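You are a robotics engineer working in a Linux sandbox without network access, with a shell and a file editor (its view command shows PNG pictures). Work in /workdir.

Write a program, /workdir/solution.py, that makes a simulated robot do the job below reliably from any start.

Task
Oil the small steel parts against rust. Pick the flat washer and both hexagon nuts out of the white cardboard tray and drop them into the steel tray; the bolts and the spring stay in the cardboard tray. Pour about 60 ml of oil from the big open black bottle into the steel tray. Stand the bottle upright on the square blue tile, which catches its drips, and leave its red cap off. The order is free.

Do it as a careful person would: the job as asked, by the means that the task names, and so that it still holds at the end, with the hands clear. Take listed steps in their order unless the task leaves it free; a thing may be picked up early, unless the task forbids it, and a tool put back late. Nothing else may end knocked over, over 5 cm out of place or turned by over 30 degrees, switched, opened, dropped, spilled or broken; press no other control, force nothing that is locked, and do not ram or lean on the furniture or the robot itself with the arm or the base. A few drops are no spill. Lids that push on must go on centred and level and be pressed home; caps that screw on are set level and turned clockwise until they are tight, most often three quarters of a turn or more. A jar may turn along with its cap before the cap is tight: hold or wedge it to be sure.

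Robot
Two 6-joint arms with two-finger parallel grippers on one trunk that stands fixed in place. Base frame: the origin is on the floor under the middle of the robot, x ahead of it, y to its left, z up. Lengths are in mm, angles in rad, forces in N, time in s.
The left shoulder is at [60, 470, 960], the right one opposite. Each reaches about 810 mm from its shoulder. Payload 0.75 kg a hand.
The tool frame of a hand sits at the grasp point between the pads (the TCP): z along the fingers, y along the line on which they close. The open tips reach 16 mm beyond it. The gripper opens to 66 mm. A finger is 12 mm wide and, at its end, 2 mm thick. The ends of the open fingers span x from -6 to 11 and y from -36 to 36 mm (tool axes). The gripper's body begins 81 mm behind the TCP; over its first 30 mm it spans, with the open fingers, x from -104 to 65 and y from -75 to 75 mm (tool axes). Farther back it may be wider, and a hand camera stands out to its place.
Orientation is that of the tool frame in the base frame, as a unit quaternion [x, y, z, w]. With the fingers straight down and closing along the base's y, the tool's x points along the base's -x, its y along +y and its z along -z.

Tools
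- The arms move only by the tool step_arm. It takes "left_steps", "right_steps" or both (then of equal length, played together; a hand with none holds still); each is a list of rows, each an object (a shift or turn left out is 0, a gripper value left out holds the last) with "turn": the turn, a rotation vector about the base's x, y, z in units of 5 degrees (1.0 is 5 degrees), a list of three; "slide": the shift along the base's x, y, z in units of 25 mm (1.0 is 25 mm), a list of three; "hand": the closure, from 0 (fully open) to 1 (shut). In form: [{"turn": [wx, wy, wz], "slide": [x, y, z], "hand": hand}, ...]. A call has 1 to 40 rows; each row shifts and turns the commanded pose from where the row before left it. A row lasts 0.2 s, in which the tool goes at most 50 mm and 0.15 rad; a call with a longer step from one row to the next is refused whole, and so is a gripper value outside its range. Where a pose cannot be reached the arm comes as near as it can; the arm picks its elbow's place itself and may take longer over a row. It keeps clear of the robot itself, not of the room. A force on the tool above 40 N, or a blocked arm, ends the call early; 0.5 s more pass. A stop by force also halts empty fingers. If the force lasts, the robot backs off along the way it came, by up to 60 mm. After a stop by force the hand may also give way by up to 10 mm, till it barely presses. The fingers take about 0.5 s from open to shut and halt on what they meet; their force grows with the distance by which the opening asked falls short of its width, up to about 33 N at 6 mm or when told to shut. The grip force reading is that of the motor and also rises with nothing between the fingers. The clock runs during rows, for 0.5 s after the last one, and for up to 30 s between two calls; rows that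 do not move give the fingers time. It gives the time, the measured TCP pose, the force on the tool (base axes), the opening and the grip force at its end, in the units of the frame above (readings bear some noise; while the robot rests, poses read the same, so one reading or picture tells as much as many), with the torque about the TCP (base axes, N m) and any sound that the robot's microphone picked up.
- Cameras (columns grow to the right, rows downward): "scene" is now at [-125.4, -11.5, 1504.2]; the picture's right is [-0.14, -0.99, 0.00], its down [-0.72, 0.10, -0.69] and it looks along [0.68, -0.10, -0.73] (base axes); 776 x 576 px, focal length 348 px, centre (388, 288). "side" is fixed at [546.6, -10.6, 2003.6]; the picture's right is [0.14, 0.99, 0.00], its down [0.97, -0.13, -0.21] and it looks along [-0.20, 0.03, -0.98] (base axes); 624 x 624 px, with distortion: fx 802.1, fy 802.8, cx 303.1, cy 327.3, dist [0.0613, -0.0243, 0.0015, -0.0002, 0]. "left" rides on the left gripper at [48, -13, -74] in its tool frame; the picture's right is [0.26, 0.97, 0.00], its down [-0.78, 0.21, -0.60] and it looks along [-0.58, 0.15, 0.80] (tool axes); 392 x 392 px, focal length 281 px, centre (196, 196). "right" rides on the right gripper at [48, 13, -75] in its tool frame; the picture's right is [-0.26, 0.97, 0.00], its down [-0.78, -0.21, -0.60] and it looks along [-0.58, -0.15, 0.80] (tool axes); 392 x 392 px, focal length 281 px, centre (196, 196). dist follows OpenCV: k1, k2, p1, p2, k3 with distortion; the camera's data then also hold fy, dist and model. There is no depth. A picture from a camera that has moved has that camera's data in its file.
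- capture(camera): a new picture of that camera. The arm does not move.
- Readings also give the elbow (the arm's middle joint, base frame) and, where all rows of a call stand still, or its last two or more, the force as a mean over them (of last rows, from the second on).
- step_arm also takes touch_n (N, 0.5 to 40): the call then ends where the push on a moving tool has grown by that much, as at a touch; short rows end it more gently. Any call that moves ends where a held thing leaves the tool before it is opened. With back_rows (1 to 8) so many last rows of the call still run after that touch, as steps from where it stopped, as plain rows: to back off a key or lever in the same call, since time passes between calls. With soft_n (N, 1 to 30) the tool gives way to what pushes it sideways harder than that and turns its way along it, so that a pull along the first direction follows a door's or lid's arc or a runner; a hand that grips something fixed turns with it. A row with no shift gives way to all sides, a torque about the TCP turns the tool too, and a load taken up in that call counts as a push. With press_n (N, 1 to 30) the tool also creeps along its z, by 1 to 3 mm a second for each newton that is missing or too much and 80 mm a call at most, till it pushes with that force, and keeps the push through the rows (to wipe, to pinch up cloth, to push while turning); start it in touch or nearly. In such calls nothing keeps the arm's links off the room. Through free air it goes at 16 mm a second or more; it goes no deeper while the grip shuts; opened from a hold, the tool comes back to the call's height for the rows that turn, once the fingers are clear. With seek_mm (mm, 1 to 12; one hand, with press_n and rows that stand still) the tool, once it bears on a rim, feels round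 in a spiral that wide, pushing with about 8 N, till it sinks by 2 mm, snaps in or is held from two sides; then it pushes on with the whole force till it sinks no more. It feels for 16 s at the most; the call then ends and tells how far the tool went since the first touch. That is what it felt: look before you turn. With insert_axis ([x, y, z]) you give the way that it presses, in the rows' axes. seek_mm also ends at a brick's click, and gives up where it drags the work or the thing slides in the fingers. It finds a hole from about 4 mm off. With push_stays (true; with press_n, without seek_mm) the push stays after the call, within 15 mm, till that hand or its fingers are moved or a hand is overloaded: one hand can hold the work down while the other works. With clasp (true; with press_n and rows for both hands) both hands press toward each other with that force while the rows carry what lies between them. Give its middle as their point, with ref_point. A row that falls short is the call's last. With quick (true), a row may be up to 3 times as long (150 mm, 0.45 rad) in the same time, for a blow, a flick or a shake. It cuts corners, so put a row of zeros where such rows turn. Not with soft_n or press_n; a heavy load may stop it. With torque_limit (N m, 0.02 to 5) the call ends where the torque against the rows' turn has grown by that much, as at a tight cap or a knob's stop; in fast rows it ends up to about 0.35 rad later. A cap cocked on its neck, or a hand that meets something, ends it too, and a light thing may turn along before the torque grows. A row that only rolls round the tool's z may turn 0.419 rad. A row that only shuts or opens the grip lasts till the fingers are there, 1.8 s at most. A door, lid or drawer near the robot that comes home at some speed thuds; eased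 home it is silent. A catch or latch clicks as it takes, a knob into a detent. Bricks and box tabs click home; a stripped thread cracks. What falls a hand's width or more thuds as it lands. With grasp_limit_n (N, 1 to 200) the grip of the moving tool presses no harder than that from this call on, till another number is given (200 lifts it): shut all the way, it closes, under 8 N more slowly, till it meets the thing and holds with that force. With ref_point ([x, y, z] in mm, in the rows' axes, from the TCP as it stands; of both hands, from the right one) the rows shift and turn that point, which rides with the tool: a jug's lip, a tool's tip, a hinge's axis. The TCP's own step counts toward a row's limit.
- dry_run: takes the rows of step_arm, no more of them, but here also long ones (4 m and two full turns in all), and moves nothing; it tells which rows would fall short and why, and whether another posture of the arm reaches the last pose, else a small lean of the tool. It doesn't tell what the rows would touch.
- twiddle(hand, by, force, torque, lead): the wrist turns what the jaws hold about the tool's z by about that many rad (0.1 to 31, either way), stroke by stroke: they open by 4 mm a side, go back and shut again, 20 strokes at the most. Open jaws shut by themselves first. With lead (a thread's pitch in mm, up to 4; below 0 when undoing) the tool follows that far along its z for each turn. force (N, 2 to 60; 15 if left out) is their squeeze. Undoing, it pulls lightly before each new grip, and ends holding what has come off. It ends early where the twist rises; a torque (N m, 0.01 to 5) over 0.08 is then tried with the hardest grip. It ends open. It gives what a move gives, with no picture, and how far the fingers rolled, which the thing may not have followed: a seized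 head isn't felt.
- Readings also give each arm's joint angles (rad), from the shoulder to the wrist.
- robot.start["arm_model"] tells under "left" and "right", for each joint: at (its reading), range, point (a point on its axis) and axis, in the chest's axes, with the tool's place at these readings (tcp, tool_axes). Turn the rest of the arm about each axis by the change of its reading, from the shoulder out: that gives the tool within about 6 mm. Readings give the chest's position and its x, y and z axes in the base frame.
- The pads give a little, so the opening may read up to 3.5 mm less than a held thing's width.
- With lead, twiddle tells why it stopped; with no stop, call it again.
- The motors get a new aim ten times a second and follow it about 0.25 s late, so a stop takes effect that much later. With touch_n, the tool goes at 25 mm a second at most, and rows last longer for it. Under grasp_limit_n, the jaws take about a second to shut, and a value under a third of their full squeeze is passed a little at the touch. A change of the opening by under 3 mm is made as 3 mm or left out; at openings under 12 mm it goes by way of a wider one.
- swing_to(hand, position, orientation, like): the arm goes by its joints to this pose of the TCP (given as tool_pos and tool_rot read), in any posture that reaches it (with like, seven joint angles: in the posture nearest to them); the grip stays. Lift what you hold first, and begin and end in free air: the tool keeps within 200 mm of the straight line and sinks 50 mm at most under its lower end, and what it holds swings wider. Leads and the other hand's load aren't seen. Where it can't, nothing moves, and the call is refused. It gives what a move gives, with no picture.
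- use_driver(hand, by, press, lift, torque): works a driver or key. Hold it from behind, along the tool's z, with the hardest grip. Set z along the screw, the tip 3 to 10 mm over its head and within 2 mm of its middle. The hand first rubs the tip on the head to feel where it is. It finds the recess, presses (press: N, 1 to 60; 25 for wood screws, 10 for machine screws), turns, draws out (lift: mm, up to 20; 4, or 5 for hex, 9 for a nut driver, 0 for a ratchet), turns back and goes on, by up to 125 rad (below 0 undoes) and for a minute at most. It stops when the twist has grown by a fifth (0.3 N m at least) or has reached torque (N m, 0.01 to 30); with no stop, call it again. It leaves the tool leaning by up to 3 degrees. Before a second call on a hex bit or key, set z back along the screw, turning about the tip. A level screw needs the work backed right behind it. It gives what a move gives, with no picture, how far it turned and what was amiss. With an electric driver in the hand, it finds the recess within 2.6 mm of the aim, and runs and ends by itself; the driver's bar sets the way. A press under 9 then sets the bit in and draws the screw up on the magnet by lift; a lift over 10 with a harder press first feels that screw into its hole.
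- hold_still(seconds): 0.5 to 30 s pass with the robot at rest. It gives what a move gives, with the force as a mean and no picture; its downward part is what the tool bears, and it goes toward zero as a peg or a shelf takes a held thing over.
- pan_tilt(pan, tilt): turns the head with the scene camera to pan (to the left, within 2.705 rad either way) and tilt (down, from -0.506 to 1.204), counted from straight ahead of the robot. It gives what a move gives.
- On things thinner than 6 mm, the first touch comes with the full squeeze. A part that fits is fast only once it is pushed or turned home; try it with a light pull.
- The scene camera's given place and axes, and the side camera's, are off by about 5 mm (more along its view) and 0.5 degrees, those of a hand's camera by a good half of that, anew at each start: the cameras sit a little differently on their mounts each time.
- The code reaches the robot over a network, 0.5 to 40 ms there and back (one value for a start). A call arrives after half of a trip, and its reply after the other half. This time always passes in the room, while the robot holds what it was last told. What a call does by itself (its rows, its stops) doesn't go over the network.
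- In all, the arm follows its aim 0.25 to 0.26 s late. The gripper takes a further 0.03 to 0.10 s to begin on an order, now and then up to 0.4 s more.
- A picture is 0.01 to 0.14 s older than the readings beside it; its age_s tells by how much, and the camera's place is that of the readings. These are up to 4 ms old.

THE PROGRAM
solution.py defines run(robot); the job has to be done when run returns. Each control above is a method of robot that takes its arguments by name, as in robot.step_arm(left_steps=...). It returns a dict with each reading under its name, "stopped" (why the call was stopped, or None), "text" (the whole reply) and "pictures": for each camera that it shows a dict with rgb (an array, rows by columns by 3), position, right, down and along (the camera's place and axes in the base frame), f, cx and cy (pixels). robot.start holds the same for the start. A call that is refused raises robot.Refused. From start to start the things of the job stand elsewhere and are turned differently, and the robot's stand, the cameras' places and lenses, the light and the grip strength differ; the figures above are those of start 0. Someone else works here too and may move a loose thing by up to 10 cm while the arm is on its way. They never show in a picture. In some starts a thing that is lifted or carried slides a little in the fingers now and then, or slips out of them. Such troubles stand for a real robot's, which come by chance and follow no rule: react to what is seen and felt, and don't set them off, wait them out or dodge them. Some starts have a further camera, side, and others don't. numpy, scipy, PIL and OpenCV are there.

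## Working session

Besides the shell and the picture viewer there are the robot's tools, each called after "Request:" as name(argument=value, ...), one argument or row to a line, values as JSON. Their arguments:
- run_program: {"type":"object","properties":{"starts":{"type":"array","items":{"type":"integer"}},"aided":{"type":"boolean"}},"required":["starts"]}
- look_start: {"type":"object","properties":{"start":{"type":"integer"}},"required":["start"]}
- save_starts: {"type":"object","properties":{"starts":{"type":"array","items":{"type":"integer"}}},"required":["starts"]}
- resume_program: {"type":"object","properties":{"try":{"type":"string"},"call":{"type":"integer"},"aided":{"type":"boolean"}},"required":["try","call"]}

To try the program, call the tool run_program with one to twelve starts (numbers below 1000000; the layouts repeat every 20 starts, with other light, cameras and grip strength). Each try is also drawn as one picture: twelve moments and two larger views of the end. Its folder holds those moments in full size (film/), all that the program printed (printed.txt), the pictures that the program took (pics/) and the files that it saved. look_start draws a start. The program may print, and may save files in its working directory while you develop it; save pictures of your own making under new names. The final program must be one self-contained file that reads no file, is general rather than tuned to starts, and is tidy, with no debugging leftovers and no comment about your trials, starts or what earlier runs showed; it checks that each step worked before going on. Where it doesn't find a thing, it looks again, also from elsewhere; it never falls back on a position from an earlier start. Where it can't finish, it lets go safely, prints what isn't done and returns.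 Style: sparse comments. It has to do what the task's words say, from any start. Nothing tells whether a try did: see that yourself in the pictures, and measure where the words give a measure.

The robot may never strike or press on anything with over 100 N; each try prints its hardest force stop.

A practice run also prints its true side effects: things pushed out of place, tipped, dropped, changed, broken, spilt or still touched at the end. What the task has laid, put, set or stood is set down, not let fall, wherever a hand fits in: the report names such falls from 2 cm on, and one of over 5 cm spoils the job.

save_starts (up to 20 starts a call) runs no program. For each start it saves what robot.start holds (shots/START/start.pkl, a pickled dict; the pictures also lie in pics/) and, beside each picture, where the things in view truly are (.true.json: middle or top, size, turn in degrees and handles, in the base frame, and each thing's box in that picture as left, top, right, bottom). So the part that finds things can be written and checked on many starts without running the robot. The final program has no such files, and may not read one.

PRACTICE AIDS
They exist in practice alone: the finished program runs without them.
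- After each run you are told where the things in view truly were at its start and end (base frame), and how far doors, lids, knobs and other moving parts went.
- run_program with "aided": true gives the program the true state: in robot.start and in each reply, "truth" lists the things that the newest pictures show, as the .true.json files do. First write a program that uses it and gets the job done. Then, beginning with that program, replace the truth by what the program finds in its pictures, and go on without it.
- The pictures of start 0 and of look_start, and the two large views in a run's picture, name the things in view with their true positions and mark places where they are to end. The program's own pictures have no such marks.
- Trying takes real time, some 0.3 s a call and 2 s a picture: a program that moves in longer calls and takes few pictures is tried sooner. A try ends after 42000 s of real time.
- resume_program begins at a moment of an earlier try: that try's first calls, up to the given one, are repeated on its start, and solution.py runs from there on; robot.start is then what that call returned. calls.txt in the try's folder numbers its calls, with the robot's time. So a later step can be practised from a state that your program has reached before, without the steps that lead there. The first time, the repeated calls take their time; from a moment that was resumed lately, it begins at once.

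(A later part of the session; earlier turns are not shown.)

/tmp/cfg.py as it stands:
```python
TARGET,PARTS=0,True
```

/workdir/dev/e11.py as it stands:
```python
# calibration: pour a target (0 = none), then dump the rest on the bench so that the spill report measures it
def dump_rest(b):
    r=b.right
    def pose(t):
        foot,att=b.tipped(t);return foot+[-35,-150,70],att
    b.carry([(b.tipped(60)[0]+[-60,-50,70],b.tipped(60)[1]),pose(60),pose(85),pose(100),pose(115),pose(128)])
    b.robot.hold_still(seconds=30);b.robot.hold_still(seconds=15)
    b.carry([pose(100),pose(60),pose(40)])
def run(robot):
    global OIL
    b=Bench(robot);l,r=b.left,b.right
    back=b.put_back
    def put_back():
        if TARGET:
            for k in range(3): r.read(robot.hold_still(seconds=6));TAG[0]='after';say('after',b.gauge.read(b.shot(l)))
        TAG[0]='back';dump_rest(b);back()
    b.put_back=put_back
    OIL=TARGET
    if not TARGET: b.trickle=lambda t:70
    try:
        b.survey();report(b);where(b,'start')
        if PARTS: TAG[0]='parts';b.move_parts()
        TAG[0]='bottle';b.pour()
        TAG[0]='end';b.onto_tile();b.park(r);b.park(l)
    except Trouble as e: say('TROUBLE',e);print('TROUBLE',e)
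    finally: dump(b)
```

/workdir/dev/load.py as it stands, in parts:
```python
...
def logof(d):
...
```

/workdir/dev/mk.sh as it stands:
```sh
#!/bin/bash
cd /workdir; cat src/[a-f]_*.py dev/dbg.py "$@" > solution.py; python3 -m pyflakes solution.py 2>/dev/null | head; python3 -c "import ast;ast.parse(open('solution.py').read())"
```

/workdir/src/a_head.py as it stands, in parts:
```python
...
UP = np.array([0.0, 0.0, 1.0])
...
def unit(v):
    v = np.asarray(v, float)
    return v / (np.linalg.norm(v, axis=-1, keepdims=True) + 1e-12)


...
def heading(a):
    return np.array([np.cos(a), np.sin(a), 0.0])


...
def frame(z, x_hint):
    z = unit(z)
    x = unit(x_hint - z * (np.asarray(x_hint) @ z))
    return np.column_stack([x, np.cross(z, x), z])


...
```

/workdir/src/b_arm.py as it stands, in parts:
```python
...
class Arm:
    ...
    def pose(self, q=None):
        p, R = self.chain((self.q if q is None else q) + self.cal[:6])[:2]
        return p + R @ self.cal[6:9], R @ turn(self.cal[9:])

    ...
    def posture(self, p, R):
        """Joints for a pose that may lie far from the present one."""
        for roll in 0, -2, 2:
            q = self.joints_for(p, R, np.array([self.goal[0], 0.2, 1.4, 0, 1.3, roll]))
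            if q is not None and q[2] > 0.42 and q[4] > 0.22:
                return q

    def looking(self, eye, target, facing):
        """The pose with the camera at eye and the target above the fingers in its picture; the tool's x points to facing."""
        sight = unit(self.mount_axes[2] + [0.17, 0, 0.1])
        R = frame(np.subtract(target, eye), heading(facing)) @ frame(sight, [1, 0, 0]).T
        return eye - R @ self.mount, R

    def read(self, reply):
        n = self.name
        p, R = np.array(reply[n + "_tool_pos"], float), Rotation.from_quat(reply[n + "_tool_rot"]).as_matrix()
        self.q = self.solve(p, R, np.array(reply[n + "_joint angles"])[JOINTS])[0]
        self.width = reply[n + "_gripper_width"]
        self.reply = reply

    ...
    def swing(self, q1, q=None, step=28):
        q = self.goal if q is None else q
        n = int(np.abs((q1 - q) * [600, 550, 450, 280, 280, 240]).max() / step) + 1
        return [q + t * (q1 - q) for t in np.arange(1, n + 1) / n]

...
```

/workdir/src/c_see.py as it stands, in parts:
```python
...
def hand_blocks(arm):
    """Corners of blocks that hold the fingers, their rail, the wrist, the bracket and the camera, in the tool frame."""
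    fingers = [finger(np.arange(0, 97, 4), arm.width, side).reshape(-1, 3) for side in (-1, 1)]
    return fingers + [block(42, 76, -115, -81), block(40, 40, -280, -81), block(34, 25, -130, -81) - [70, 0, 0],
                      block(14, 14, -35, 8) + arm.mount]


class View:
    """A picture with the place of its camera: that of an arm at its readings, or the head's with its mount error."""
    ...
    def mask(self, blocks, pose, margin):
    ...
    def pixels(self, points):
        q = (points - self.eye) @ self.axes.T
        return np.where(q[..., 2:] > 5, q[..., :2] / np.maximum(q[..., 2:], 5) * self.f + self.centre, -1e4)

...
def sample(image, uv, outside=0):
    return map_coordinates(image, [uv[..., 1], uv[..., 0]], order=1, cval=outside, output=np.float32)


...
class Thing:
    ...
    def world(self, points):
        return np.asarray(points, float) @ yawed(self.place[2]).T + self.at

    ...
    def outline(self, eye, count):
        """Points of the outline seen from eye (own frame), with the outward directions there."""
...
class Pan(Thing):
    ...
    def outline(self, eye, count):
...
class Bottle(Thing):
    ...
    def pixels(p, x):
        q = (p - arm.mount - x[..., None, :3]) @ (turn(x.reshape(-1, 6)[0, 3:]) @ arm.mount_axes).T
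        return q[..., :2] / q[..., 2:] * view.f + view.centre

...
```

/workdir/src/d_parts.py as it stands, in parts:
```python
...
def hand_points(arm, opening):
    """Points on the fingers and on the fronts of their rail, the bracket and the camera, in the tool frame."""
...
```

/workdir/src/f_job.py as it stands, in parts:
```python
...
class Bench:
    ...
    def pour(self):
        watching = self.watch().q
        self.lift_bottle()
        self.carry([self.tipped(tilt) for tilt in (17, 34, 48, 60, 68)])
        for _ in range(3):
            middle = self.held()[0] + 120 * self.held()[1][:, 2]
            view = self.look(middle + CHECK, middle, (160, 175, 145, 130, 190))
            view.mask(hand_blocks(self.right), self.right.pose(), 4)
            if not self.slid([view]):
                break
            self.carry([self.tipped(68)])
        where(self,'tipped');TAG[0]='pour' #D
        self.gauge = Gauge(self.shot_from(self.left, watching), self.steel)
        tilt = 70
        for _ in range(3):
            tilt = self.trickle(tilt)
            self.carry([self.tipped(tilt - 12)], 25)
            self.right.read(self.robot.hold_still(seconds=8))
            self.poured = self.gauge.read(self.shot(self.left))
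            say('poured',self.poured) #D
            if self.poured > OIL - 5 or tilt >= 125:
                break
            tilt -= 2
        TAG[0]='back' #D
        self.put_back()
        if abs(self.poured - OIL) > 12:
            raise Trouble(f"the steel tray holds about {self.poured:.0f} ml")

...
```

```bash
cd /workdir && cat > dev/w9.py <<'EOF'
exec(open('/workdir/dev/load.py').read())
from scipy.spatial.distance import cdist
for d in('018_start1','018_start4','017_start0'):
    A,T,V,L=logof(d);l,r=A['left'],A['right'];b=T[3]
    vp=[v for v in V if v.tag=='pour'][0];p,R=r.pose(vp.qs[1]);l.goal=vp.qs[0].copy()
    a0=slanted=frame(np.cos(.646)*heading(0)-np.sin(.646)*UP,-UP);att=R@a0.T;foot=p-att@[-4,0,110];mid=foot+120*att[:,2]
    r.width=55;obs=np.vstack([p+np.vstack(hand_blocks(r))@R.T,p+hand_points(r,55)@R.T,foot+np.vstack(b.parts)@att.T]);hp=hand_points(l,66)
    print(d,'mid',mid,'watch q',vp.qs[0])
    for off in((-80,130,220),(-90,150,220),(-100,140,240)):
        for facing in (200,220,240,280):
            pp,RR=l.looking(mid+off,mid,np.radians(facing));q=l.posture(pp,RR)
            if q is None: print(off,facing,None);continue
            l.q,l.width=q,66;v=View(dict(rgb=np.zeros((392,392,3)),f=281,cx=196,cy=196),l);v.mask(hand_blocks(r),(p,R),4)
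            pts,out=b.outline(b.world((v.eye-foot)@att),160);uv=v.pixels(foot+pts@att.T);ok=sample(v.free,uv)>.9
            o=unit((out@att.T@v.axes.T)[:,:2]);g=((v.pixels(foot+(pts+[0,0,1])@att.T)-uv)*o).sum(1)
            gap=[cdist(l.pose(x)[0]+hp@l.pose(x)[1].T,obs).min().round() for x in [l.goal]+l.swing(q)]
            print(off,facing,round(float(np.sqrt((g[ok]**2).sum())),2),int(ok.sum()),q,min(gap))
EOF
OMP_NUM_THREADS=1 python3 dev/w9.py
```

```text
018_start1 mid [ 474.88  -24.16 1087.28] watch q [0.54 0.32 0.92 0.38 1.76 0.28]
(-80, 130, 220) 200 None
(-80, 130, 220) 220 4.75 85 [0.58 0.41 0.65 0.7  1.49 1.3 ] 55.0
(-80, 130, 220) 240 3.5 80 [0.6  0.25 0.95 0.68 1.24 1.5 ] 51.0
(-80, 130, 220) 280 4.86 92 [0.72 0.05 1.28 0.4  0.84 2.3 ] 37.0
(-90, 150, 220) 200 4.62 91 [0.55 0.46 0.53 0.74 1.63 1.05] 59.0
(-90, 150, 220) 220 4.36 89 [0.55 0.28 0.88 0.76 1.39 1.18] 58.0
(-90, 150, 220) 240 3.42 82 [0.57 0.15 1.11 0.77 1.18 1.38] 56.0
(-90, 150, 220) 280 4.28 91 [ 0.69 -0.03  1.4   0.51  0.76  2.18] 46.0
(-100, 140, 240) 200 None
(-100, 140, 240) 220 3.97 88 [0.59 0.32 0.7  0.66 1.48 1.32] 61.0
(-100, 140, 240) 240 3.27 83 [0.61 0.18 0.98 0.64 1.25 1.52] 59.0
(-100, 140, 240) 280 4.0 89 [ 0.74 -0.01  1.29  0.34  0.86  2.32] 54.0
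018_start4 mid [ 476.87   32.03 1087.53] watch q [0.44 0.19 1.1  0.4  1.73 0.17]
(-80, 130, 220) 200 5.44 94 [0.49 0.45 0.5  0.75 1.73 1.04] 57.0
(-80, 130, 220) 220 4.85 86 [0.48 0.26 0.86 0.76 1.48 1.17] 55.0
(-80, 130, 220) 240 3.69 82 [0.49 0.14 1.09 0.76 1.27 1.38] 53.0
(-80, 130, 220) 280 4.92 93 [ 0.61 -0.05  1.39  0.53  0.87  2.14] 40.0
(-90, 150, 220) 200 4.68 92 [0.45 0.3  0.78 0.8  1.61 0.91] 60.0
(-90, 150, 220) 220 4.24 87 [0.44 0.17 1.03 0.83 1.42 1.07] 59.0
(-90, 150, 220) 240 3.33 82 [0.45 0.06 1.22 0.85 1.23 1.27] 57.0
(-90, 150, 220) 280 4.33 92 [ 0.57 -0.13  1.5   0.66  0.81  2.01] 49.0
(-100, 140, 240) 200 4.52 93 [0.49 0.36 0.57 0.72 1.72 1.04] 63.0
(-100, 140, 240) 220 3.99 87 [0.48 0.19 0.89 0.73 1.49 1.2 ] 62.0
(-100, 140, 240) 240 3.2 82 [0.5  0.07 1.11 0.72 1.28 1.41] 60.0
(-100, 140, 240) 280 4.04 89 [ 0.62 -0.12  1.4   0.48  0.89  2.16] 56.0
017_start0 mid [ 543.92   42.11 1099.09] watch q [0.38 0.41 0.81 0.47 1.83 0.12]
(-80, 130, 220) 200 None
(-80, 130, 220) 220 None
(-80, 130, 220) 240 3.25 78 [0.37 0.42 0.66 0.84 1.45 1.38] 29.0
(-80, 130, 220) 280 4.59 90 [0.46 0.14 1.15 0.66 0.98 2.01] 21.0
(-90, 150, 220) 200 None
(-90, 150, 220) 220 3.67 81 [0.32 0.53 0.44 0.92 1.64 1.14] 33.0
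(-90, 150, 220) 240 2.83 76 [0.33 0.32 0.85 0.92 1.38 1.25] 32.0
(-90, 150, 220) 280 3.77 86 [0.42 0.07 1.27 0.79 0.92 1.88] 30.0
(-100, 140, 240) 200 None
(-100, 140, 240) 220 None
(-100, 140, 240) 240 2.73 76 [0.37 0.34 0.72 0.82 1.44 1.38] 34.0
(-100, 140, 240) 280 3.49 83 [0.46 0.08 1.17 0.63 0.99 2.01] 32.0
```

```bash
cd /workdir && sed -i 's/^CHECK = .*$//; s/view = self.look(middle + CHECK, middle, (160, 175, 145, 130, 190))/view = self.look(middle + [-100, 150, 230], middle, (240, 260, 280))/' src/f_job.py && sed -i '/^OIL = 60$/{n;/^$/d}' src/f_job.py && sed -n 10,18p src/f_job.py && echo "TARGET,PARTS=60,True" > /tmp/cfg.py && dev/mk.sh dev/e11.py /tmp/cfg.py && cat dev/fake2.py | head -60
```

```text
}
# The same for the bottle, from the arm's line to it.
BOTTLE_SIGHTS = [(-140, 110, 360, 140), (-140, -110, 360, 220), (-260, 90, 320, 140), (-260, -90, 320, 220), (-330, 0, 300, 180)]
CLEAR = BENCH + 320                       # the right hand's height over the bottle
OIL = 60
SLANT = np.radians(37)                    # how steeply the fingers point down at the bottle


def slanted(facing):
# crash check with perception stubbed out
import sys,os
exec(open('/workdir/dev/fake.py').read().split("if __name__")[0])
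ld={};exec(open('/workdir/dev/load.py').read(),ld)
os.chdir('/tmp')
for s in map(int,sys.argv[1].split(',')):
    g={};exec(open('/workdir/solution.py').read(),g);B=g['Bench']
    def survey(b):
        for a in(b.left,b.right): b.park(a)
        b.tile.place[:]=ld['true'](s,'wall tile');b.bottle.place[:]=ld['true'](s,'motor oil')
        b.card.place[:]=np.array([330,80,1.68])+ld['OFF'](s);b.steel.place[:]=np.array([490,80,0])+ld['OFF'](s)
    B.survey=survey;B.moved=lambda *a:False;g['search']=lambda *a:0;g['where']=lambda *a:0
    EL=[];fol=g['Arm'].follow
    def ff(a,path,*x,**k):
        EL.append((round(float(min(q[2] for q in path)),2),a.name[0],sys._getframe(1).f_code.co_name,sys._getframe(2).f_code.co_name,sys._getframe(3).f_code.co_name));return fol(a,path,*x,**k)
    g['Arm'].follow=ff
    def pic(b,aside):
        k=len([e for e in EL if e[2]=='drop'])//3
        for al in(-45,45): at=b.card.at+al*g['heading'](b.card.place[2]%np.pi);v=b.look(at+[-35,0,240],at+[-10,0,0])
        return [(1,np.array(p)+ld['OFF'](s),-1.48,part,v) for p,part in(((297,51,914),g['NUT']),((313,159,914),g['NUT']),((320,129,914),g['WASHER']))][k:]
    B.parts_in_card=pic;g['clutter']=lambda *a:(lambda p:np.full(len(p),9.));g['Part'].fits=lambda *a:True
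    g['spot']=lambda part,v,tray,half,floor,least=.5:[] if least<.4 else [(1,np.array(p)+ld['OFF'](s),0) for p in((297,51,914),(313,159,914),(320,129,914))]
    grip=g['Arm'].grip
    def fg(a,o,**k):
        grip(a,o,**k)
        if o==0:
            z=a.pose()[0][2];w=34 if z>1080 else 55 if z>980 else 17
            a.width=a.robot.st[a.name+'_gripper_width']=w
        return a.width
    g['Arm'].grip=fg
    r=Fake(s,g['Arm']);g['run'](r);Q=np.array([t[2] for t in r.trace if t[1]=='right']);print(s,r.n,'calls',round(r.st['clock']),'min elbow',Q[:,2].min().round(2),'min q6',Q[:,4].min().round(2),end=' ');print(sorted(set(e for e in EL if e[0]<1.0))[:9]);sys.stdout.flush();os.system('grep TROUBLE /tmp/out.txt')
```

```bash
cd /workdir && sed -i "s/B.survey=survey;/B.survey=survey;B.slid=lambda *a:0;/" dev/fake2.py && echo "TARGET,PARTS=0,True" > /tmp/cfg.py && dev/mk.sh dev/e11.py /tmp/cfg.py && OMP_NUM_THREADS=1 timeout 500 python3 dev/fake2.py 0,9 2>&1 | tail -20
```

```text
0 234 calls 325 min elbow 1.02 min q6 0.28 [(0.76, 'l', 'shot_from', 'look', 'pic'), (0.77, 'l', 'shot_from', 'look', 'watch'), (0.77, 'l', 'shot_from', 'pour', 'run'), (0.79, 'l', 'shot_from', 'look', 'pour'), (0.81, 'l', 'park', 'run', '<module>'), (0.81, 'l', 'shot_from', 'look', 'pic'), (0.87, 'l', 'shot_from', 'look', 'parts_in_steel'), (0.89, 'l', 'drop', 'move_parts', 'run'), (0.89, 'l', 'shot_from', 'look', 'hover')]
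9 228 calls 321 min elbow 1.03 min q6 0.34 []
```

Request:
run_program(
  starts=[0,16],
  aided=true,
)

```text
start 0: the program ran to its end; ended at 375 s after 250 calls; force stops 1, the hardest at 40 N; side effects: oil bottle tipped; oil bottle is still touched; picture: runs/019_start0/film.png
truly, at the start (base frame, mm): M10 washer middle [370.0, 179.0, 915.0], turned -83.0 degrees; steel parts tray middle [540.0, 130.0, 973.0], turned 180.0 degrees; M10 nut middle [347.0, 101.0, 918.0], turned -85.0 degrees; M10 nut middle [363.0, 209.0, 918.0], turned -86.0 degrees; motor oil bottle middle [543.0, -85.0, 1021.0], turned -148.0 degrees; wall tile middle [367.0, -124.0, 914.0], turned 12.0 degrees; front catch of the bit case middle [417.0, 388.0, 1166.0], turned to -0.0 degrees (shut 0.0, open 80.0); M8 x 40 bolt middle [337.0, 193.0, 921.0], turned -80.0 degrees; M8 x 40 bolt middle [345.0, 139.0, 921.0], turned -80.0 degrees; 30 mm spring middle [369.0, 143.0, 921.0], turned -88.0 degrees; cardboard parts tray middle [380.0, 130.0, 930.0], turned -84.0 degrees; bit case lid middle [500.0, 359.0, 1033.0], turned to -0.0 degrees (shut 0.0, open 88.0); M6 x 20 bolt middle [349.0, 70.0, 920.0], turned -81.0 degrees; M8 x 30 bolt middle [503.0, 179.0, 962.0], turned 177.0 degrees; lid middle [450.0, 310.0, 921.0], turned -180.0 degrees; rear catch of the bit case middle [583.0, 388.0, 1166.0], turned to -0.0 degrees (shut 0.0, open 80.0)
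truly, at the end (base frame, mm): M10 washer middle [490.0, 111.0, 955.0], turned -77.0 degrees; steel parts tray middle [538.0, 130.0, 972.0], turned 180.0 degrees; M10 nut middle [453.0, 100.0, 958.0], turned -86.0 degrees; M10 nut middle [460.0, 137.0, 958.0], turned -90.0 degrees; motor oil bottle middle [515.0, 3.0, 1058.0], turned -135.0 degrees; wall tile middle [367.0, -124.0, 914.0], turned 12.0 degrees; bit case lid middle [500.0, 359.0, 1033.0], turned to -0.0 degrees (shut 0.0, open 88.0); M8 x 30 bolt middle [501.0, 179.0, 961.0], turned 177.0 degrees; front catch of the bit case middle [417.0, 388.0, 1166.0], turned to -0.0 degrees (shut 0.0, open 80.0); 42 mm ball bearing middle [545.0, 163.0, 960.0], turned 177.0 degrees; rear catch of the bit case middle [583.0, 388.0, 1166.0], turned to -0.0 degrees (shut 0.0, open 80.0); M6 x 20 bolt middle [351.0, 68.0, 920.0], turned -80.0 degrees; lid middle [450.0, 310.0, 921.0], turned -180.0 degrees; cardboard parts tray middle [383.0, 127.0, 930.0], turned -84.0 degrees; 30 mm spring middle [373.0, 135.0, 921.0], turned -94.0 degrees; bit case middle [500.0, 424.0, 1052.0], turned -90.0 degrees
truly, parts that move: front catch of the bit case turns from 0 (shut) to 80 (open) degrees: -0 at the start, -0 to -0 on the way, -0 at the end; bit case lid turns from 0 (shut) to 88 (open) degrees: -0 at the start, -0 to -0 on the way, -0 at the end; rear catch of the bit case turns from 0 (shut) to 80 (open) degrees: -0 at the start, -0 to -0 on the way, -0 at the end; far bench drawer slides from 0 (shut) to 416 (open) mm: 0 at the start, 0 to 0 on the way, 0 at the end; stickered bench drawer slides from 0 (shut) to 416 (open) mm: 0 at the start, 0 to 0 on the way, 0 at the end
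TROUBLE the right arm was stopped: stopped in row 2 (right hand): the force on the tool passed its limit at 40 N (the readings are from after the stop); the commanded pose is now the measured one

start 16: the program ran to its end; ended at 488 s after 289 calls; force stops 0; side effects: spilled 220 ml or g; something was spilt; picture: runs/019_start16/film.png
truly, at the start (base frame, mm): M10 washer middle [320.0, 129.0, 915.0], turned -83.0 degrees; steel parts tray middle [490.0, 80.0, 973.0], turned 180.0 degrees; M10 nut middle [297.0, 51.0, 918.0], turned -85.0 degrees; M10 nut middle [313.0, 159.0, 918.0], turned -86.0 degrees; motor oil bottle middle [529.0, -217.0, 1021.0], turned -5.0 degrees; wall tile middle [324.0, -226.0, 914.0], turned -104.0 degrees; front catch of the bit case middle [367.0, 338.0, 1166.0], turned to -0.0 degrees (shut 0.0, open 80.0); bit case middle [450.0, 374.0, 1052.0], turned -90.0 degrees; bit case lid middle [450.0, 309.0, 1033.0], turned to -0.0 degrees (shut 0.0, open 88.0); oil filter middle [350.0, 590.0, 945.0], turned -180.0 degrees; rear catch of the bit case middle [533.0, 338.0, 1166.0], turned to -0.0 degrees (shut 0.0, open 80.0); planter trough middle [548.0, -470.0, 985.0], turned -90.0 degrees; threadlock bottle middle [350.0, 700.0, 945.0], turned -180.0 degrees; lid middle [400.0, 260.0, 921.0], turned -180.0 degrees; brake pad middle [470.0, 647.0, 915.0], turned -180.0 degrees; M8 x 40 bolt middle [287.0, 143.0, 921.0], turned -80.0 degrees
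truly, at the end (base frame, mm): M10 washer middle [408.0, 84.0, 955.0], turned -83.0 degrees; steel parts tray middle [488.0, 80.0, 973.0], turned 180.0 degrees; M10 nut middle [440.0, 67.0, 958.0], turned -71.0 degrees; M10 nut middle [410.0, 51.0, 958.0], turned -84.0 degrees; motor oil bottle middle [321.0, -222.0, 1029.0], turned 28.0 degrees; wall tile middle [324.0, -226.0, 914.0], turned -104.0 degrees; front catch of the bit case middle [367.0, 338.0, 1166.0], turned to -0.0 degrees (shut 0.0, open 80.0); bit case middle [450.0, 374.0, 1052.0], turned -90.0 degrees; bit case lid middle [450.0, 309.0, 1033.0], turned to -0.0 degrees (shut 0.0, open 88.0); rear catch of the bit case middle [533.0, 338.0, 1166.0], turned to -0.0 degrees (shut 0.0, open 80.0); lid middle [400.0, 260.0, 921.0], turned -180.0 degrees; M8 x 40 bolt middle [289.0, 140.0, 921.0], turned -79.0 degrees; planter trough middle [548.0, -470.0, 985.0], turned -90.0 degrees; M8 x 40 bolt middle [297.0, 90.0, 921.0], turned -82.0 degrees; oil filter middle [350.0, 590.0, 945.0], turned -180.0 degrees; 30 mm spring middle [325.0, 83.0, 921.0], turned -93.0 degrees
truly, parts that move: front catch of the bit case turns from 0 (shut) to 80 (open) degrees: -0 at the start, -0 to -0 on the way, -0 at the end; bit case lid turns from 0 (shut) to 88 (open) degrees: -0 at the start, -0 to -0 on the way, -0 at the end; rear catch of the bit case turns from 0 (shut) to 80 (open) degrees: -0 at the start, -0 to -0 on the way, -0 at the end; far bench drawer slides from 0 (shut) to 416 (open) mm: 0 at the start, 0 to 0 on the way, 0 at the end; stickered bench drawer slides from 0 (shut) to 416 (open) mm: 0 at the start, 0 to 0 on the way, 0 at the end
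```

```bash
cd /workdir; for s in 0 16; do echo == $s; grep -v -E "^(d[0-9-]|moved)" runs/019_start$s/out.txt | cut -c1-215 | tail -n +6; done
```

```text
== 0
[(np.float32(0.86), 'nut', array([347.3, 100.4, 914. ])), (np.float32(0.84), 'nut', array([365. , 208.6, 914. ])), (np.float32(0.89), 'washer', array([371.5, 178.1, 914. ]))]
pinch nut [347.3 100.4 914. ] 0.36 -175.0 [ -8.7  -0.8 -99.6] 21.1
hover    t=91.3 l p=[358.6 100.8 964.5] err=[ 1.2 -0.5 -2.9] [ 0.2 -0.2 -0.1] F=[ 4.3 -4.4  5.3] S=9.3 w=21.2 q=[0.83, 0.45, 1.25, 0.14, 1.51, 0.87] 
seen [array([ 0. , -0.5,  0. ])]
grip     t=101.4 l p=[354.1 100.7 930.7] err=[-0.2  0.2 -0.9] [-0.1  0.  -0.2] F=[ 4.1 -4.3  6.8] S=11.7 w=17.4 q=[0.83, 0.46, 1.35, 0.15, 1.4, 0.86] 
lifted   t=104.9 l p=[ 363.2  103.  1056.5] err=[-1.9  1.6  0.4] [-0.7  0.4 -0.1] F=[-15.5  15.1 -10.2] S=-20.2 w=17.4 q=[0.81, 0.46, 0.92, 0.16, 1.82, 0.88] 
drop     t=108.2 l p=[457.7 102.1 988.1] err=[-1.8 -0.5 -1.9] [-0.4 -0.1 -0. ] F=[ 3.5 -4.8  4.4] S=7.0 w=17.4 q=[0.71, 0.44, 1.22, 0.08, 1.21, 0.8] 
[(np.float32(0.84), 'nut', array([365. , 208.6, 914. ])), (np.float32(0.88), 'washer', array([371., 178., 914.]))]
pinch nut [365.  208.6 914. ] 0.89 70.0 [  5.9  16.3 -98.5] 21.7
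hover    t=123.6 l p=[358.7 193.4 967.1] err=[-0.6  0.3  0.1] [-0.  -0.1 -0.3] F=[ 1.1 -2.2  6.2] S=7.4 w=21.8 q=[0.79, 0.24, 1.57, -0.09, 1.44, -1.14] 
seen [array([-0.5, -0. ,  0. ])]
grip     t=135.3 l p=[362.3 199.5 932.7] err=[1.3 0.6 1.2] [-0.1 -0.  -0.2] F=[-4.3  4.   7.3] S=1.8 w=17.1 q=[0.77, 0.27, 1.65, -0.09, 1.33, -1.14] 
lifted   t=138.8 l p=[ 354.   178.6 1053.8] err=[ 0.4  0.1 -0.8] [-0.2  0.3 -0. ] F=[-9.9 11.9 -9.1] S=-18.5 w=17.1 q=[0.82, 0.24, 1.28, -0.08, 1.73, -1.15] 
drop     t=142.3 l p=[454.4 134.7 990.1] err=[-0.1  1.1  0.4] [-0.1  0.1 -0.1] F=[ 2.6 -2.8  6.2] S=7.8 w=17.1 q=[0.67, 0.36, 1.33, 0.07, 1.19, -1.35] 
[(np.float32(0.88), 'washer', array([371., 178., 914.]))]
pinch washer [371. 178. 914.] 0.92 -145.0 [ 31.3  21.9 -92.4] 35.0
hover    t=159.6 l p=[359.9 169.5 964.7] err=[-0.5 -1.1 -0.6] [ 0.2 -0.4 -0.1] F=[ 0.8 -3.4  5.5] S=7.6 w=28.1 q=[0.93, 0.23, 1.63, -0.35, 1.32, 1.63] 
seen [array([ 0. , -0.5,  0. ])]
grip     t=176.4 l p=[372.6 177.8 932.2] err=[ 0.2 -0.7  1.9] [-0.1 -0.3 -0.3] F=[ 1.5 -3.3 11.7] S=14.5 w=25.8 q=[0.9, 0.27, 1.7, -0.36, 1.21, 1.63] 
lifted   t=179.9 l p=[ 329.5  149.4 1046. ] err=[-3.1 -1.2 -1.5] [-0.1  0.3 -0.3] F=[ 1.9  0.  -7.7] S=-6.1 w=25.8 q=[1.02, 0.19, 1.42, -0.32, 1.59, 1.6] 
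drop     t=183.8 l p=[491.5 114.6 993.9] err=[ 2.5 -3.9  4.2] [-0.7 -0.4 -0. ] F=[ 16.3 -11.    4.8] S=14.9 w=25.8 q=[0.65, 0.5, 1.1, 0.08, 1.25, 1.12] 
[]
in steel ['nut', 'nut', 'washer'] [array([14. , 28.5, 44. ]), array([-104.5,   62.5,   44. ]), array([11. , 31.5, 44. ])]
TRUE sighted bottle-tile [176.  39. 107.] yaw 32.0 tilt 0 | est [176.6  37.5] 29.5
pre      t=232.8 r p=[ 461.7 -153.7 1196.8] err=[ 2.3 -0.7  1.1] [ 0.1 -0.2 -0.2] F=[16.  10.7 11.9] S=13.4 w=66.1 q=[0.66, -0.02, 1.4, 0.06, 0.8, -0.07] 
pre      t=237.9 r p=[ 505.  -112.1 1151. ] err=[-2.   2.   0.4] [ 0.3 -0.2  0.1] F=[-14.5 -12.2  -8.8] S=-13.6 w=66.1 q=[0.67, 0.17, 1.32, 0.06, 0.7, -0.07] 
TRUE sighted bottle-tile [176.  39. 107.] yaw 32.0 tilt 0 | est [176.9  38.7] 31.1
TRUE sighted bottle-tile [176.  39. 107.] yaw 32.0 tilt 0 | est [176.9  38.1] 29.8
pre      t=276.0 r p=[ 461.1 -151.3 1197.7] err=[1.7 1.8 2. ] [ 0.2 -0.4 -0. ] F=[16.9 10.5 11.2] S=12.8 w=66.1 q=[0.66, -0.01, 1.4, 0.06, 0.8, -0.07] 
pre      t=280.7 r p=[ 506.3 -114.6 1152.4] err=[-0.9 -0.   1.8] [0.6 0.1 0.1] F=[-14.6 -12.1  -9.1] S=-13.3 w=66.1 q=[0.66, 0.17, 1.31, 0.08, 0.71, -0.09] 
grip     t=292.4 r p=[ 537.5  -88.5 1121.2] err=[0.2 0.  0.7] [ 0.3 -0.2 -0.2] F=[-17.7 -13.4  -3.4] S=-8.3 w=36.5 q=[0.67, 0.31, 1.21, 0.06, 0.66, -0.07] 
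carry    t=293.6 r p=[ 540.9  -88.5 1136.6] err=[  3.5  -0.1 -10.6] [-0.9  0.5 -0.3] F=[-18.9 -15.5 -16.8] S=-20.2 w=32.8 q=[0.67, 0.34, 1.11, 0.04, 0.75, -0.06] 
carry    t=294.7 r p=[ 507.5  -86.7 1144.3] err=[ 0.1  1.7 -2.9] [-0.1  0.5 -0. ] F=[21.1 17.1  6.7] S=10.7 w=32.8 q=[0.71, 0.24, 1.24, 0.0, 0.71, 0.0] 
carry    t=297.0 r p=[ 436.  -129.  1151.5] err=[-0.  -1.9  4.4] [ 0.4 -0.5  0. ] F=[15.4 13.7  4.1] S=7.8 w=32.8 q=[0.76, -0.05, 1.6, -0.05, 0.62, 0.07] 
carry    t=299.1 r p=[ 362.1 -127.  1148.3] err=[-0.6  0.3  1.1] [-0.   0.1 -0.1] F=[11.9 13.8  4.1] S=8.1 w=32.8 q=[0.89, -0.21, 1.78, -0.15, 0.63, 0.19] 
carry    t=299.9 r p=[ 361.4 -126.1 1147.6] err=[-1.3  1.2  0.4] [0.3 0.3 0.4] F=[ 9.8 15.3  5.9] S=9.2 w=32.8 q=[0.89, -0.21, 1.78, -0.13, 0.62, 0.17] 
slid 9.4 [ 1.6  0.3 -7.3] [-0.2  1.1 -0. ] 0.142
  TRUE centre: from old [ 1.4  0.4 -6.9] from new [-2.4 -0.3  0.3] tilt 0
carry    t=302.1 r p=[ 356.3 -131.9 1154.2] err=[ 0.5 -1.  -0.1] [-0.2 -0.5 -0.3] F=[11.5 12.1  5.3] S=8.0 w=32.8 q=[0.91, -0.24, 1.81, -0.18, 0.61, 0.22] 
slid 1.1 [0.4 0.1 1. ] [ 0.  -0.2 -0. ] 0.15
  TRUE centre: from old [-4.5  1.1  0.6] from new [-4.5  1.1 -0.4] tilt 2
TRUE sighted bottle-tile [ -2.   0. 115.] yaw 32.0 tilt 0 | est [ 1.6 -0.3] 30.1
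pre      t=342.0 r p=[ 275.6 -174.  1103.1] err=[ 0.8  2.3 -0.1] [-0.3 -0.4  0.4] F=[0.9 2.  7.7] S=7.6 w=65.8 q=[1.23, -0.43, 2.12, -0.79, 0.79, 1.06] 
grip     t=356.7 r p=[ 361.9 -126.8 1027.9] err=[ 1.6  0.5 -0.1] [ 0.3 -0.1 -0.2] F=[-6.  -9.4 -0.6] S=-7.0 w=55.4 q=[1.02, -0.1, 2.07, -0.94, 0.45, 1.2] 
TRUE held bottle-tile [  0.   0. 116.] yaw 31.0 tilt 0 | est [-0.1 -0.2] 30.1
carry    t=357.9 r p=[ 361.9 -126.4 1049.9] err=[ 0.   0.4 -8. ] [-1.   0.7  0. ] F=[  1.6   0.1 -13.3] S=-12.2 w=55.4 q=[1.02, -0.12, 2.0, -0.79, 0.53, 1.03] 
carry    t=359.6 r p=[ 361.9 -127.9 1122.1] err=[-0.  -1.5 -1.8] [-0.1 -0.1 -0.6] F=[  0.9   1.6 -13.3] S=-11.9 w=55.4 q=[1.0, -0.18, 1.84, -0.54, 0.65, 0.69] 
slid 3.4 [1.2 0.  2.4] [-0. -1.  0.] 0.133
  TRUE centre: from old [0.3 0.4 0.3] from new [ 1.   0.4 -2. ] tilt 0
carry    t=361.8 r p=[ 405.2 -100.5 1127.4] err=[1.1 0.3 1.3] [ 0.3  0.3 -0.1] F=[ -7.2 -16.1 -11.6] S=-15.9 w=55.4 q=[1.0, -0.0, 1.64, -0.7, 0.73, 0.54] 
carry    t=363.7 r p=[ 445.5  -68.1 1117.2] err=[-1.1  2.1 -1.4] [ 0.3 -0.2  0.2] F=[ -8.8 -16.9  -9.6] S=-14.4 w=55.4 q=[1.02, 0.18, 1.48, -0.93, 0.77, 0.47] 
carry    t=365.6 r p=[ 480.1  -38.7 1103.2] err=[ 0.3  1.2 -2.2] [-0.5  0.3 -0.4] F=[ -9.9 -20.2  -8.8] S=-14.4 w=55.4 q=[1.03, 0.36, 1.33, -1.11, 0.81, 0.39] 
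carry    t=367.1 r p=[ 505.6   -9.4 1086.9] err=[-0.3  0.  -2.9] [0.3 0.  0.2] F=[-11.2 -21.7  -6.9] S=-12.4 w=55.4 q=[1.03, 0.51, 1.21, -1.3, 0.79, 0.37] 
carry    t=368.2 r p=[ 521.2   13.1 1084. ] err=[-0.4 -0.2 -0.9] [-0.2  0.2 -0.2] F=[-12.5 -23.9  -6.4] S=-11.3 w=55.4 q=[1.04, 0.63, 1.07, -1.38, 0.82, 0.28] 
slid 3.5 [2.4 0.  2.6] [-0.  -0.2  0. ] 0.085
  TRUE centre: from old [0.8 0.4 2.2] from new [-1.1  0.4 -0.4] tilt 68
TRUE tipped bottle-tile [157. 143. 171.] yaw 46.0 tilt 68 | est [-0.1 -0.2] 30.1
STOP     t=375.0 r p=[ 512.1   -2.2 1057.1] err=[0. 0. 0.] [0. 0. 0.] F=[-10.2 -21.   -6.5] S=-12.8 w=55.4 q=[1.03, 0.58, 1.19, -1.3, 0.8, 0.35] stopped in row 2 (right hand): the force on the tool passed its limit 
TROUBLE the right arm was stopped: stopped in row 2 (right hand): the force on the tool passed its limit at 40 N (the readings are from after the stop); the commanded pose is now the measured one
== 16
[(np.float32(0.81), 'nut', array([299.8,  51.4, 914. ])), (np.float32(0.81), 'nut', array([314.8, 159.2, 914. ])), (np.float32(0.85), 'washer', array([321.6, 128.7, 914. ]))]
pinch nut [299.8  51.4 914. ] 0.41 -175.0 [ -8.7  -0.8 -99.6] 23.2
hover    t=92.8 l p=[312.5  51.9 965.9] err=[ 2.6 -0.4 -1.5] [-0.4 -0.6 -0.1] F=[ 4.9 -4.6  6. ] S=10.0 w=23.7 q=[1.02, 0.5, 1.17, 0.03, 1.5, 1.1] 
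seen [array([0., 0., 0.])]
lifted   t=102.0 l p=[ 317.9   52.2 1057.9] err=[ 0.2 -0.7  1.8] [-0.1  0.3 -0.1] F=[-15.3  20.9 -12.3] S=-23.0 w=23.7 q=[1.01, 0.56, 0.77, 0.04, 1.85, 1.12] 
[(np.float32(0.82), 'nut', array([299.8,  51.4, 914. ])), (np.float32(0.81), 'nut', array([315.3, 159.2, 914. ])), (np.float32(0.84), 'washer', array([322.1, 128.8, 914. ]))]
pinch nut [315.3 159.2 914. ] 0.69 75.0 [  4.5  16.8 -98.5] 22.2
hover    t=114.9 l p=[313.  144.6 964.8] err=[ 1.5 -0.6 -2.2] [-0.6 -0.4  0.1] F=[ 1.  -4.1  5.8] S=8.5 w=22.2 q=[1.0, 0.28, 1.53, -0.18, 1.43, -0.8] 
seen [array([ 1.5, -0.3,  0. ])]
grip     t=125.2 l p=[314.9 150.8 933. ] err=[ 0.3 -0.   1.5] [-0.2 -0.1  0.1] F=[ 1.4 -2.5  7.4] S=10.0 w=17.1 q=[0.99, 0.3, 1.61, -0.18, 1.34, -0.8] 
lifted   t=128.7 l p=[ 307.8  130.1 1054.1] err=[-1.2  0.2 -0.5] [0.1 0.4 0. ] F=[-8.7 17.5 -9.2] S=-20.7 w=17.4 q=[1.03, 0.3, 1.21, -0.17, 1.76, -0.82] 
drop     t=132.4 l p=[410.3  53.2 986.6] err=[ 1.7  1.7 -3.2] [ 0.2 -0.4 -0.1] F=[ 2.2 -4.8  5.6] S=7.7 w=17.4 q=[0.9, 0.46, 1.19, -0.06, 1.19, -0.99] 
[(np.float32(0.83), 'nut', array([299.8,  51.4, 914. ])), (np.float32(0.84), 'washer', array([322.1, 128.8, 914. ]))]
pinch washer [322.1 128.8 914. ] 0.89 -145.0 [ 31.3  21.9 -92.4] 35.0
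hover    t=149.8 l p=[310.8 120.8 966.9] err=[-0.7 -0.6  1.6] [ 0.  -0.6 -0.3] F=[ 0.9 -3.8  7. ] S=9.4 w=27.9 q=[1.15, 0.3, 1.54, -0.45, 1.38, 1.85] 
seen [array([-1. , -0.1,  0. ])]
grip     t=167.0 l p=[323.2 129.3 931.9] err=[ 0.7 -0.4  1.7] [-0.  -0.3 -0.3] F=[-0.2 -2.5  8.7] S=11.7 w=25.8 q=[1.12, 0.33, 1.61, -0.46, 1.27, 1.86] 
lifted   t=170.5 l p=[ 283.3  103.1 1049.2] err=[0.6 1.4 1.6] [-0.  -0.2  0. ] F=[-5.9 16.5 -7.1] S=-17.4 w=26.1 q=[1.22, 0.28, 1.28, -0.43, 1.66, 1.81] 
drop     t=174.2 l p=[412.6  92.2 987.7] err=[-0.   0.8 -1.9] [-0.2  0.4 -0.1] F=[ 2.8 -3.1  6. ] S=7.8 w=26.1 q=[0.84, 0.37, 1.34, -0.03, 1.14, 1.34] 
[(np.float32(0.78), 'nut', array([301.5,  49.6, 914. ]))]
pinch nut [301.5  49.6 914. ] 0.41 -175.0 [ -8.7  -0.8 -99.6] 23.2
hover    t=188.7 l p=[314.5  48.7 968.2] err=[ 2.9 -1.8  0.8] [-0.  -0.3  0. ] F=[ 3.1 -3.6  5.3] S=7.8 w=23.4 q=[1.02, 0.52, 1.13, 0.03, 1.52, 1.11] 
seen [array([0., 0., 0.])]
grip     t=200.7 l p=[309.6  49.7 932.7] err=[ 1.2 -0.5  1.2] [-0.  -0.1 -0. ] F=[ 3.  -4.   6.6] S=9.9 w=17.7 q=[1.03, 0.53, 1.24, 0.03, 1.41, 1.1] 
lifted   t=204.3 l p=[ 319.3   51.8 1053.8] err=[ 0.   0.7 -2.3] [ 0.  -0.   0.1] F=[-15.4  22.3 -12.5] S=-24.0 w=17.1 q=[1.01, 0.56, 0.78, 0.03, 1.84, 1.12] 
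drop     t=208.0 l p=[443.9  74.  989.3] err=[ 0.8  3.7 -0.7] [-0.  -0.2  0.1] F=[ 16.5 -19.1   4.4] S=18.0 w=17.1 q=[0.83, 0.49, 1.13, -0.04, 1.22, 0.96] 
[]
in steel ['nut', 'nut', 'washer'] [array([14.5, 33.5, 44. ]), array([18., 36., 44.])]
TRUE sighted bottle-tile [205.   9. 107.] yaw 175.0 tilt 0 | est [204.9   8.7] 174.9
pre      t=256.4 r p=[ 434.8 -255.9 1195.5] err=[ 1.2  1.8 -0.3] [-0.1 -0.3 -0.1] F=[10.5  9.4 10.7] S=11.9 w=66.0 q=[0.61, -0.26, 1.67, -0.27, 0.85, 0.41] 
pre      t=261.2 r p=[ 492. -231. 1152.] err=[-2.1 -0.1  1.4] [ 0.4  0.3 -0.2] F=[-13.4  -5.3  -5. ] S=-9.6 w=66.0 q=[0.57, -0.07, 1.62, -0.25, 0.72, 0.4] 
grip     t=271.2 r p=[ 536.9 -215.5 1123.1] err=[ 1.1 -0.   2.6] [ 0.1 -0.5  0. ] F=[-8.  -4.8 -1.5] S=-5.0 w=31.8 q=[0.54, 0.08, 1.54, -0.25, 0.63, 0.39] 
carry    t=272.4 r p=[ 536.7 -215.2 1141.1] err=[-0.1 -0.  -8. ] [-0.3  1.2 -0.2] F=[-15.7  -9.2 -12.4] S=-16.0 w=30.9 q=[0.54, 0.09, 1.46, -0.21, 0.72, 0.36] 
carry    t=273.9 r p=[ 510.3 -186.  1140. ] err=[ 3.6  2.5 -9.1] [-0.7  0.5  0.1] F=[18.7 11.6  1.4] S=8.3 w=30.9 q=[0.65, 0.06, 1.49, -0.35, 0.73, 0.51] 
carry    t=276.9 r p=[ 390.7 -191.1 1152.7] err=[-1.  -2.7  3.6] [ 0.8 -0.2 -0.1] F=[12.1 10.7  2.3] S=7.3 w=30.9 q=[0.89, -0.25, 1.8, -0.59, 0.81, 0.85] 
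carry    t=280.4 r p=[ 327.7 -228.4 1149.4] err=[ 0.9 -0.8  0.3] [-0.5 -0.6 -0.1] F=[10.1  9.9  3. ] S=7.2 w=30.9 q=[0.59, -0.51, 2.02, 0.39, 0.78, -0.43] 
carry    t=281.2 r p=[ 326.  -228.6 1148.8] err=[-0.8 -1.  -0.3] [-0.1  0.2  0.4] F=[ 6.5  7.5 -2.3] S=0.9 w=30.9 q=[0.58, -0.51, 2.02, 0.42, 0.8, -0.45] 
slid 7.7 [-5.7 -2.8 -0.1] [ 0.2 -0.3  0. ] 0.192
  TRUE centre: from old [-7.1 -5.  -0.2] from new [-0.7 -1.9 -0.1] tilt 0
carry    t=283.6 r p=[ 326.2 -219.9 1153.1] err=[-0.3 -0.6  4. ] [-0.  -0.6 -0.1] F=[ -7.8  -8.8 -11.3] S=-14.9 w=30.6 q=[0.62, -0.49, 2.0, 0.36, 0.78, -0.38] 
slid 1.4 [-0.3 -0.2 -1. ] [ 0.1 -0.1 -0. ] 0.197
  TRUE centre: from old [-4.3  1.9 -0.4] from new [-3.7  2.2  0.6] tilt 1
TRUE sighted bottle-tile [ -2.  -1. 115.] yaw 26.0 tilt 0 | est [-2.1 -0.4] 25.7
pre      t=326.0 r p=[ 232.  -268.6 1106.6] err=[1.4 0.5 3.4] [0.3 0.1 0.2] F=[2.5 8.  8.1] S=9.6 w=65.7 q=[1.36, -0.77, 2.31, -0.79, 1.08, 1.19] 
grip     t=342.7 r p=[ 323.8 -226.5 1029.5] err=[1.2 0.4 1.5] [ 0.3 -0.1  0. ] F=[-6.1 -2.8  0.5] S=-3.3 w=55.8 q=[0.97, -0.42, 2.36, -0.91, 0.53, 1.25] 
TRUE held bottle-tile [ -2.  -1. 115.] yaw 26.0 tilt 0 | est [-0.8  0.7] 25.7
carry    t=343.9 r p=[ 324.9 -227.6 1054.4] err=[ 1.1 -1.1 -5.2] [-0.5  0.8 -0.6] F=[  2.6   2.4 -14.7] S=-12.4 w=55.8 q=[0.96, -0.45, 2.29, -0.77, 0.61, 1.09] 
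carry    t=345.7 r p=[ 324.9 -228.  1124.2] err=[ 0.4 -0.9 -1.3] [-0.2  0.3 -0.1] F=[  1.8   2.8 -13. ] S=-11.3 w=55.8 q=[0.94, -0.5, 2.09, -0.54, 0.76, 0.78] 
slid 6.0 [0.8 0.  1.9] [ 0.  -1.8  0. ] 0.162
  TRUE centre: from old [-2.2 -1.2 -0.2] from new [ 0.4 -1.2 -2. ] tilt 0
carry    t=347.9 r p=[ 362.5 -189.2 1128.5] err=[-0.1 -0.2  0.8] [ 0.6 -0.4 -0.2] F=[ -5.1 -11.8 -11.3] S=-14.7 w=55.8 q=[0.99, -0.29, 1.94, -0.76, 0.8, 0.72] 
carry    t=349.9 r p=[ 402.5 -143.7 1119. ] err=[-0.4  1.3 -0.9] [-0.2  0.2 -0.1] F=[ -6.6 -14.3  -9.3] S=-14.4 w=55.8 q=[1.02, -0.07, 1.79, -0.98, 0.83, 0.64] 
carry    t=351.6 r p=[ 435.5 -101.7 1104.8] err=[ 0.   0.9 -1.7] [ 0.3  0.1 -0.1] F=[ -7.6 -13.8  -8.3] S=-13.7 w=55.8 q=[1.04, 0.11, 1.68, -1.21, 0.83, 0.63] 
carry    t=353.1 r p=[ 460.5  -60.  1089. ] err=[-0.9  1.3 -1.6] [-0.3 -0.   0. ] F=[ -7.5 -16.2  -5.9] S=-11.9 w=55.8 q=[1.06, 0.29, 1.56, -1.4, 0.84, 0.61] 
carry    t=354.5 r p=[ 477.6  -31.1 1083.2] err=[ 0.5  0.2 -1.7] [ 0.   0.1 -0. ] F=[ -7.7 -17.1  -4.5] S=-10.2 w=55.8 q=[1.06, 0.41, 1.45, -1.51, 0.85, 0.57] 
slid 53.7 [-15.5  -0.  -33.2] [ 0.  14.3 -0. ] 0.062
  TRUE centre: from old [-1.6  0.8 -1.2] from new [-21.8   0.8  31. ] tilt 68
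TRUE tipped bottle-tile [152. 195. 168.] yaw 46.0 tilt 68 | est [-0.8  0.7] 25.7
carry    t=361.4 r p=[ 456.8  -68.7 1089.1] err=[-0.5 -0.1 -4.4] [-0.3  0.2  0.2] F=[ 7.8 19.8 -4.7] S=2.6 w=55.8 q=[1.05, 0.26, 1.59, -1.38, 0.83, 0.61] 
poured 0.0
carry    t=372.3 r p=[ 401.5 -112.1 1164.5] err=[ 0.1 -0.8  4. ] [ 0.3  0.2 -0.1] F=[ 8.9 15.5 -1.1] S=3.6 w=55.8 q=[1.13, 0.0, 1.69, -1.27, 0.95, 0.43] 
carry    t=374.6 r p=[ 425.2 -209.1 1161.6] err=[-1.2  2.3  1.1] [ 0.2 -0.2 -0.2] F=[ 7.9 15.2 -0.4] S=3.5 w=55.8 q=[0.91, -0.22, 1.95, -1.28, 0.73, 0.39] 
carry    t=377.1 r p=[ 443.1 -185.5 1159.4] err=[-0.3 -2.9  0.3] [-0.1  0.   0.4] F=[ 2.3 -0.6  3.9] S=3.8 w=55.8 q=[0.94, -0.1, 1.99, -1.82, 0.81, 0.54] 
carry    t=378.9 r p=[ 440.1 -178.6 1183.4] err=[ 0.6  0.1 -0.5] [-0.5  0.1 -0.2] F=[ 2.  -1.1  4.1] S=3.7 w=55.8 q=[0.96, -0.08, 1.99, -2.0, 0.91, 0.47] 
carry    t=380.6 r p=[ 430.9 -169.5 1217. ] err=[0.  0.9 1.8] [ 0.2 -0.5 -0.1] F=[ 2.9  1.  -9.8] S=-10.2 w=55.5 q=[0.97, -0.08, 1.98, -2.19, 0.97, 0.37] 
carry    t=382.4 r p=[ 418.9 -159.5 1237.6] err=[-1.3  0.5  2.3] [ 0.2 -0.4  0.1] F=[1.6 0.2 4.6] S=3.9 w=55.5 q=[0.97, -0.08, 1.99, -2.35, 1.01, 0.29] 
carry    t=431.2 r p=[ 440.2 -178.9 1184.3] err=[ 0.7 -0.2  0.4] [0.4 0.3 0.3] F=[  0.9   3.1 -10.1] S=-9.3 w=55.5 q=[0.96, -0.08, 1.99, -2.01, 0.9, 0.48] 
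carry    t=434.7 r p=[ 425.8 -210.8 1163.9] err=[-0.6  0.5  3.4] [ 0.  -0.2  0.1] F=[  0.1   3.7 -10.3] S=-9.8 w=55.5 q=[0.9, -0.23, 1.94, -1.27, 0.72, 0.37] 
carry    t=436.9 r p=[ 382.5 -279.8 1184. ] err=[ 0.5 -2.2 -0.8] [-0.  -0.3 -0.2] F=[  2.7   2.3 -11.4] S=-10.1 w=55.5 q=[0.8, -0.48, 1.98, -0.76, 0.79, 0.15] 
carry    t=440.0 r p=[ 401.5 -145.1 1121.3] err=[-1.4 -0.1  1.4] [-0.4  0.   0.1] F=[ -5.7 -12.9  -7.3] S=-11.6 w=55.5 q=[1.02, -0.08, 1.79, -0.98, 0.83, 0.63] 
carry    t=442.0 r p=[ 362.9 -188.2 1125.5] err=[ 0.3  0.8 -2.1] [0.2 0.5 0. ] F=[ 6.6 14.1  4.2] S=8.6 w=55.5 q=[0.99, -0.29, 1.94, -0.74, 0.81, 0.7] 
carry    t=443.9 r p=[ 324.4 -228.  1125.6] err=[-0.1 -0.9  0.1] [-0.1 -0.1 -0.1] F=[ 5.3 11.3  4.6] S=7.4 w=55.5 q=[0.94, -0.5, 2.09, -0.55, 0.76, 0.79] 
slid 5.3 [5.1 0.  1.2] [-0.  -2.6  0. ] 0.156
  TRUE centre: from old [-0.4 -1.   0.4] from new [-0.5 -1.  -0.6] tilt 2
carry    t=446.7 r p=[ 326.  -227.5 1050.5] err=[ 1.4 -0.4  3. ] [ 0.1 -0.3 -0.1] F=[-0.9  0.2  7. ] S=6.0 w=55.5 q=[0.94, -0.45, 2.32, -0.77, 0.54, 1.06] 
slid 6.7 [ 6.7  0.  -0.9] [ 0.  -2.7  0. ] 0.153
  TRUE centre: from old [-0.7 -0.3  0.5] from new [-1.9 -0.3  1.6] tilt 2
TRUE sighted bottle-tile [ -3.   4. 115.] yaw 28.0 tilt 0 | est [-2.4  4. ] 27.3
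```

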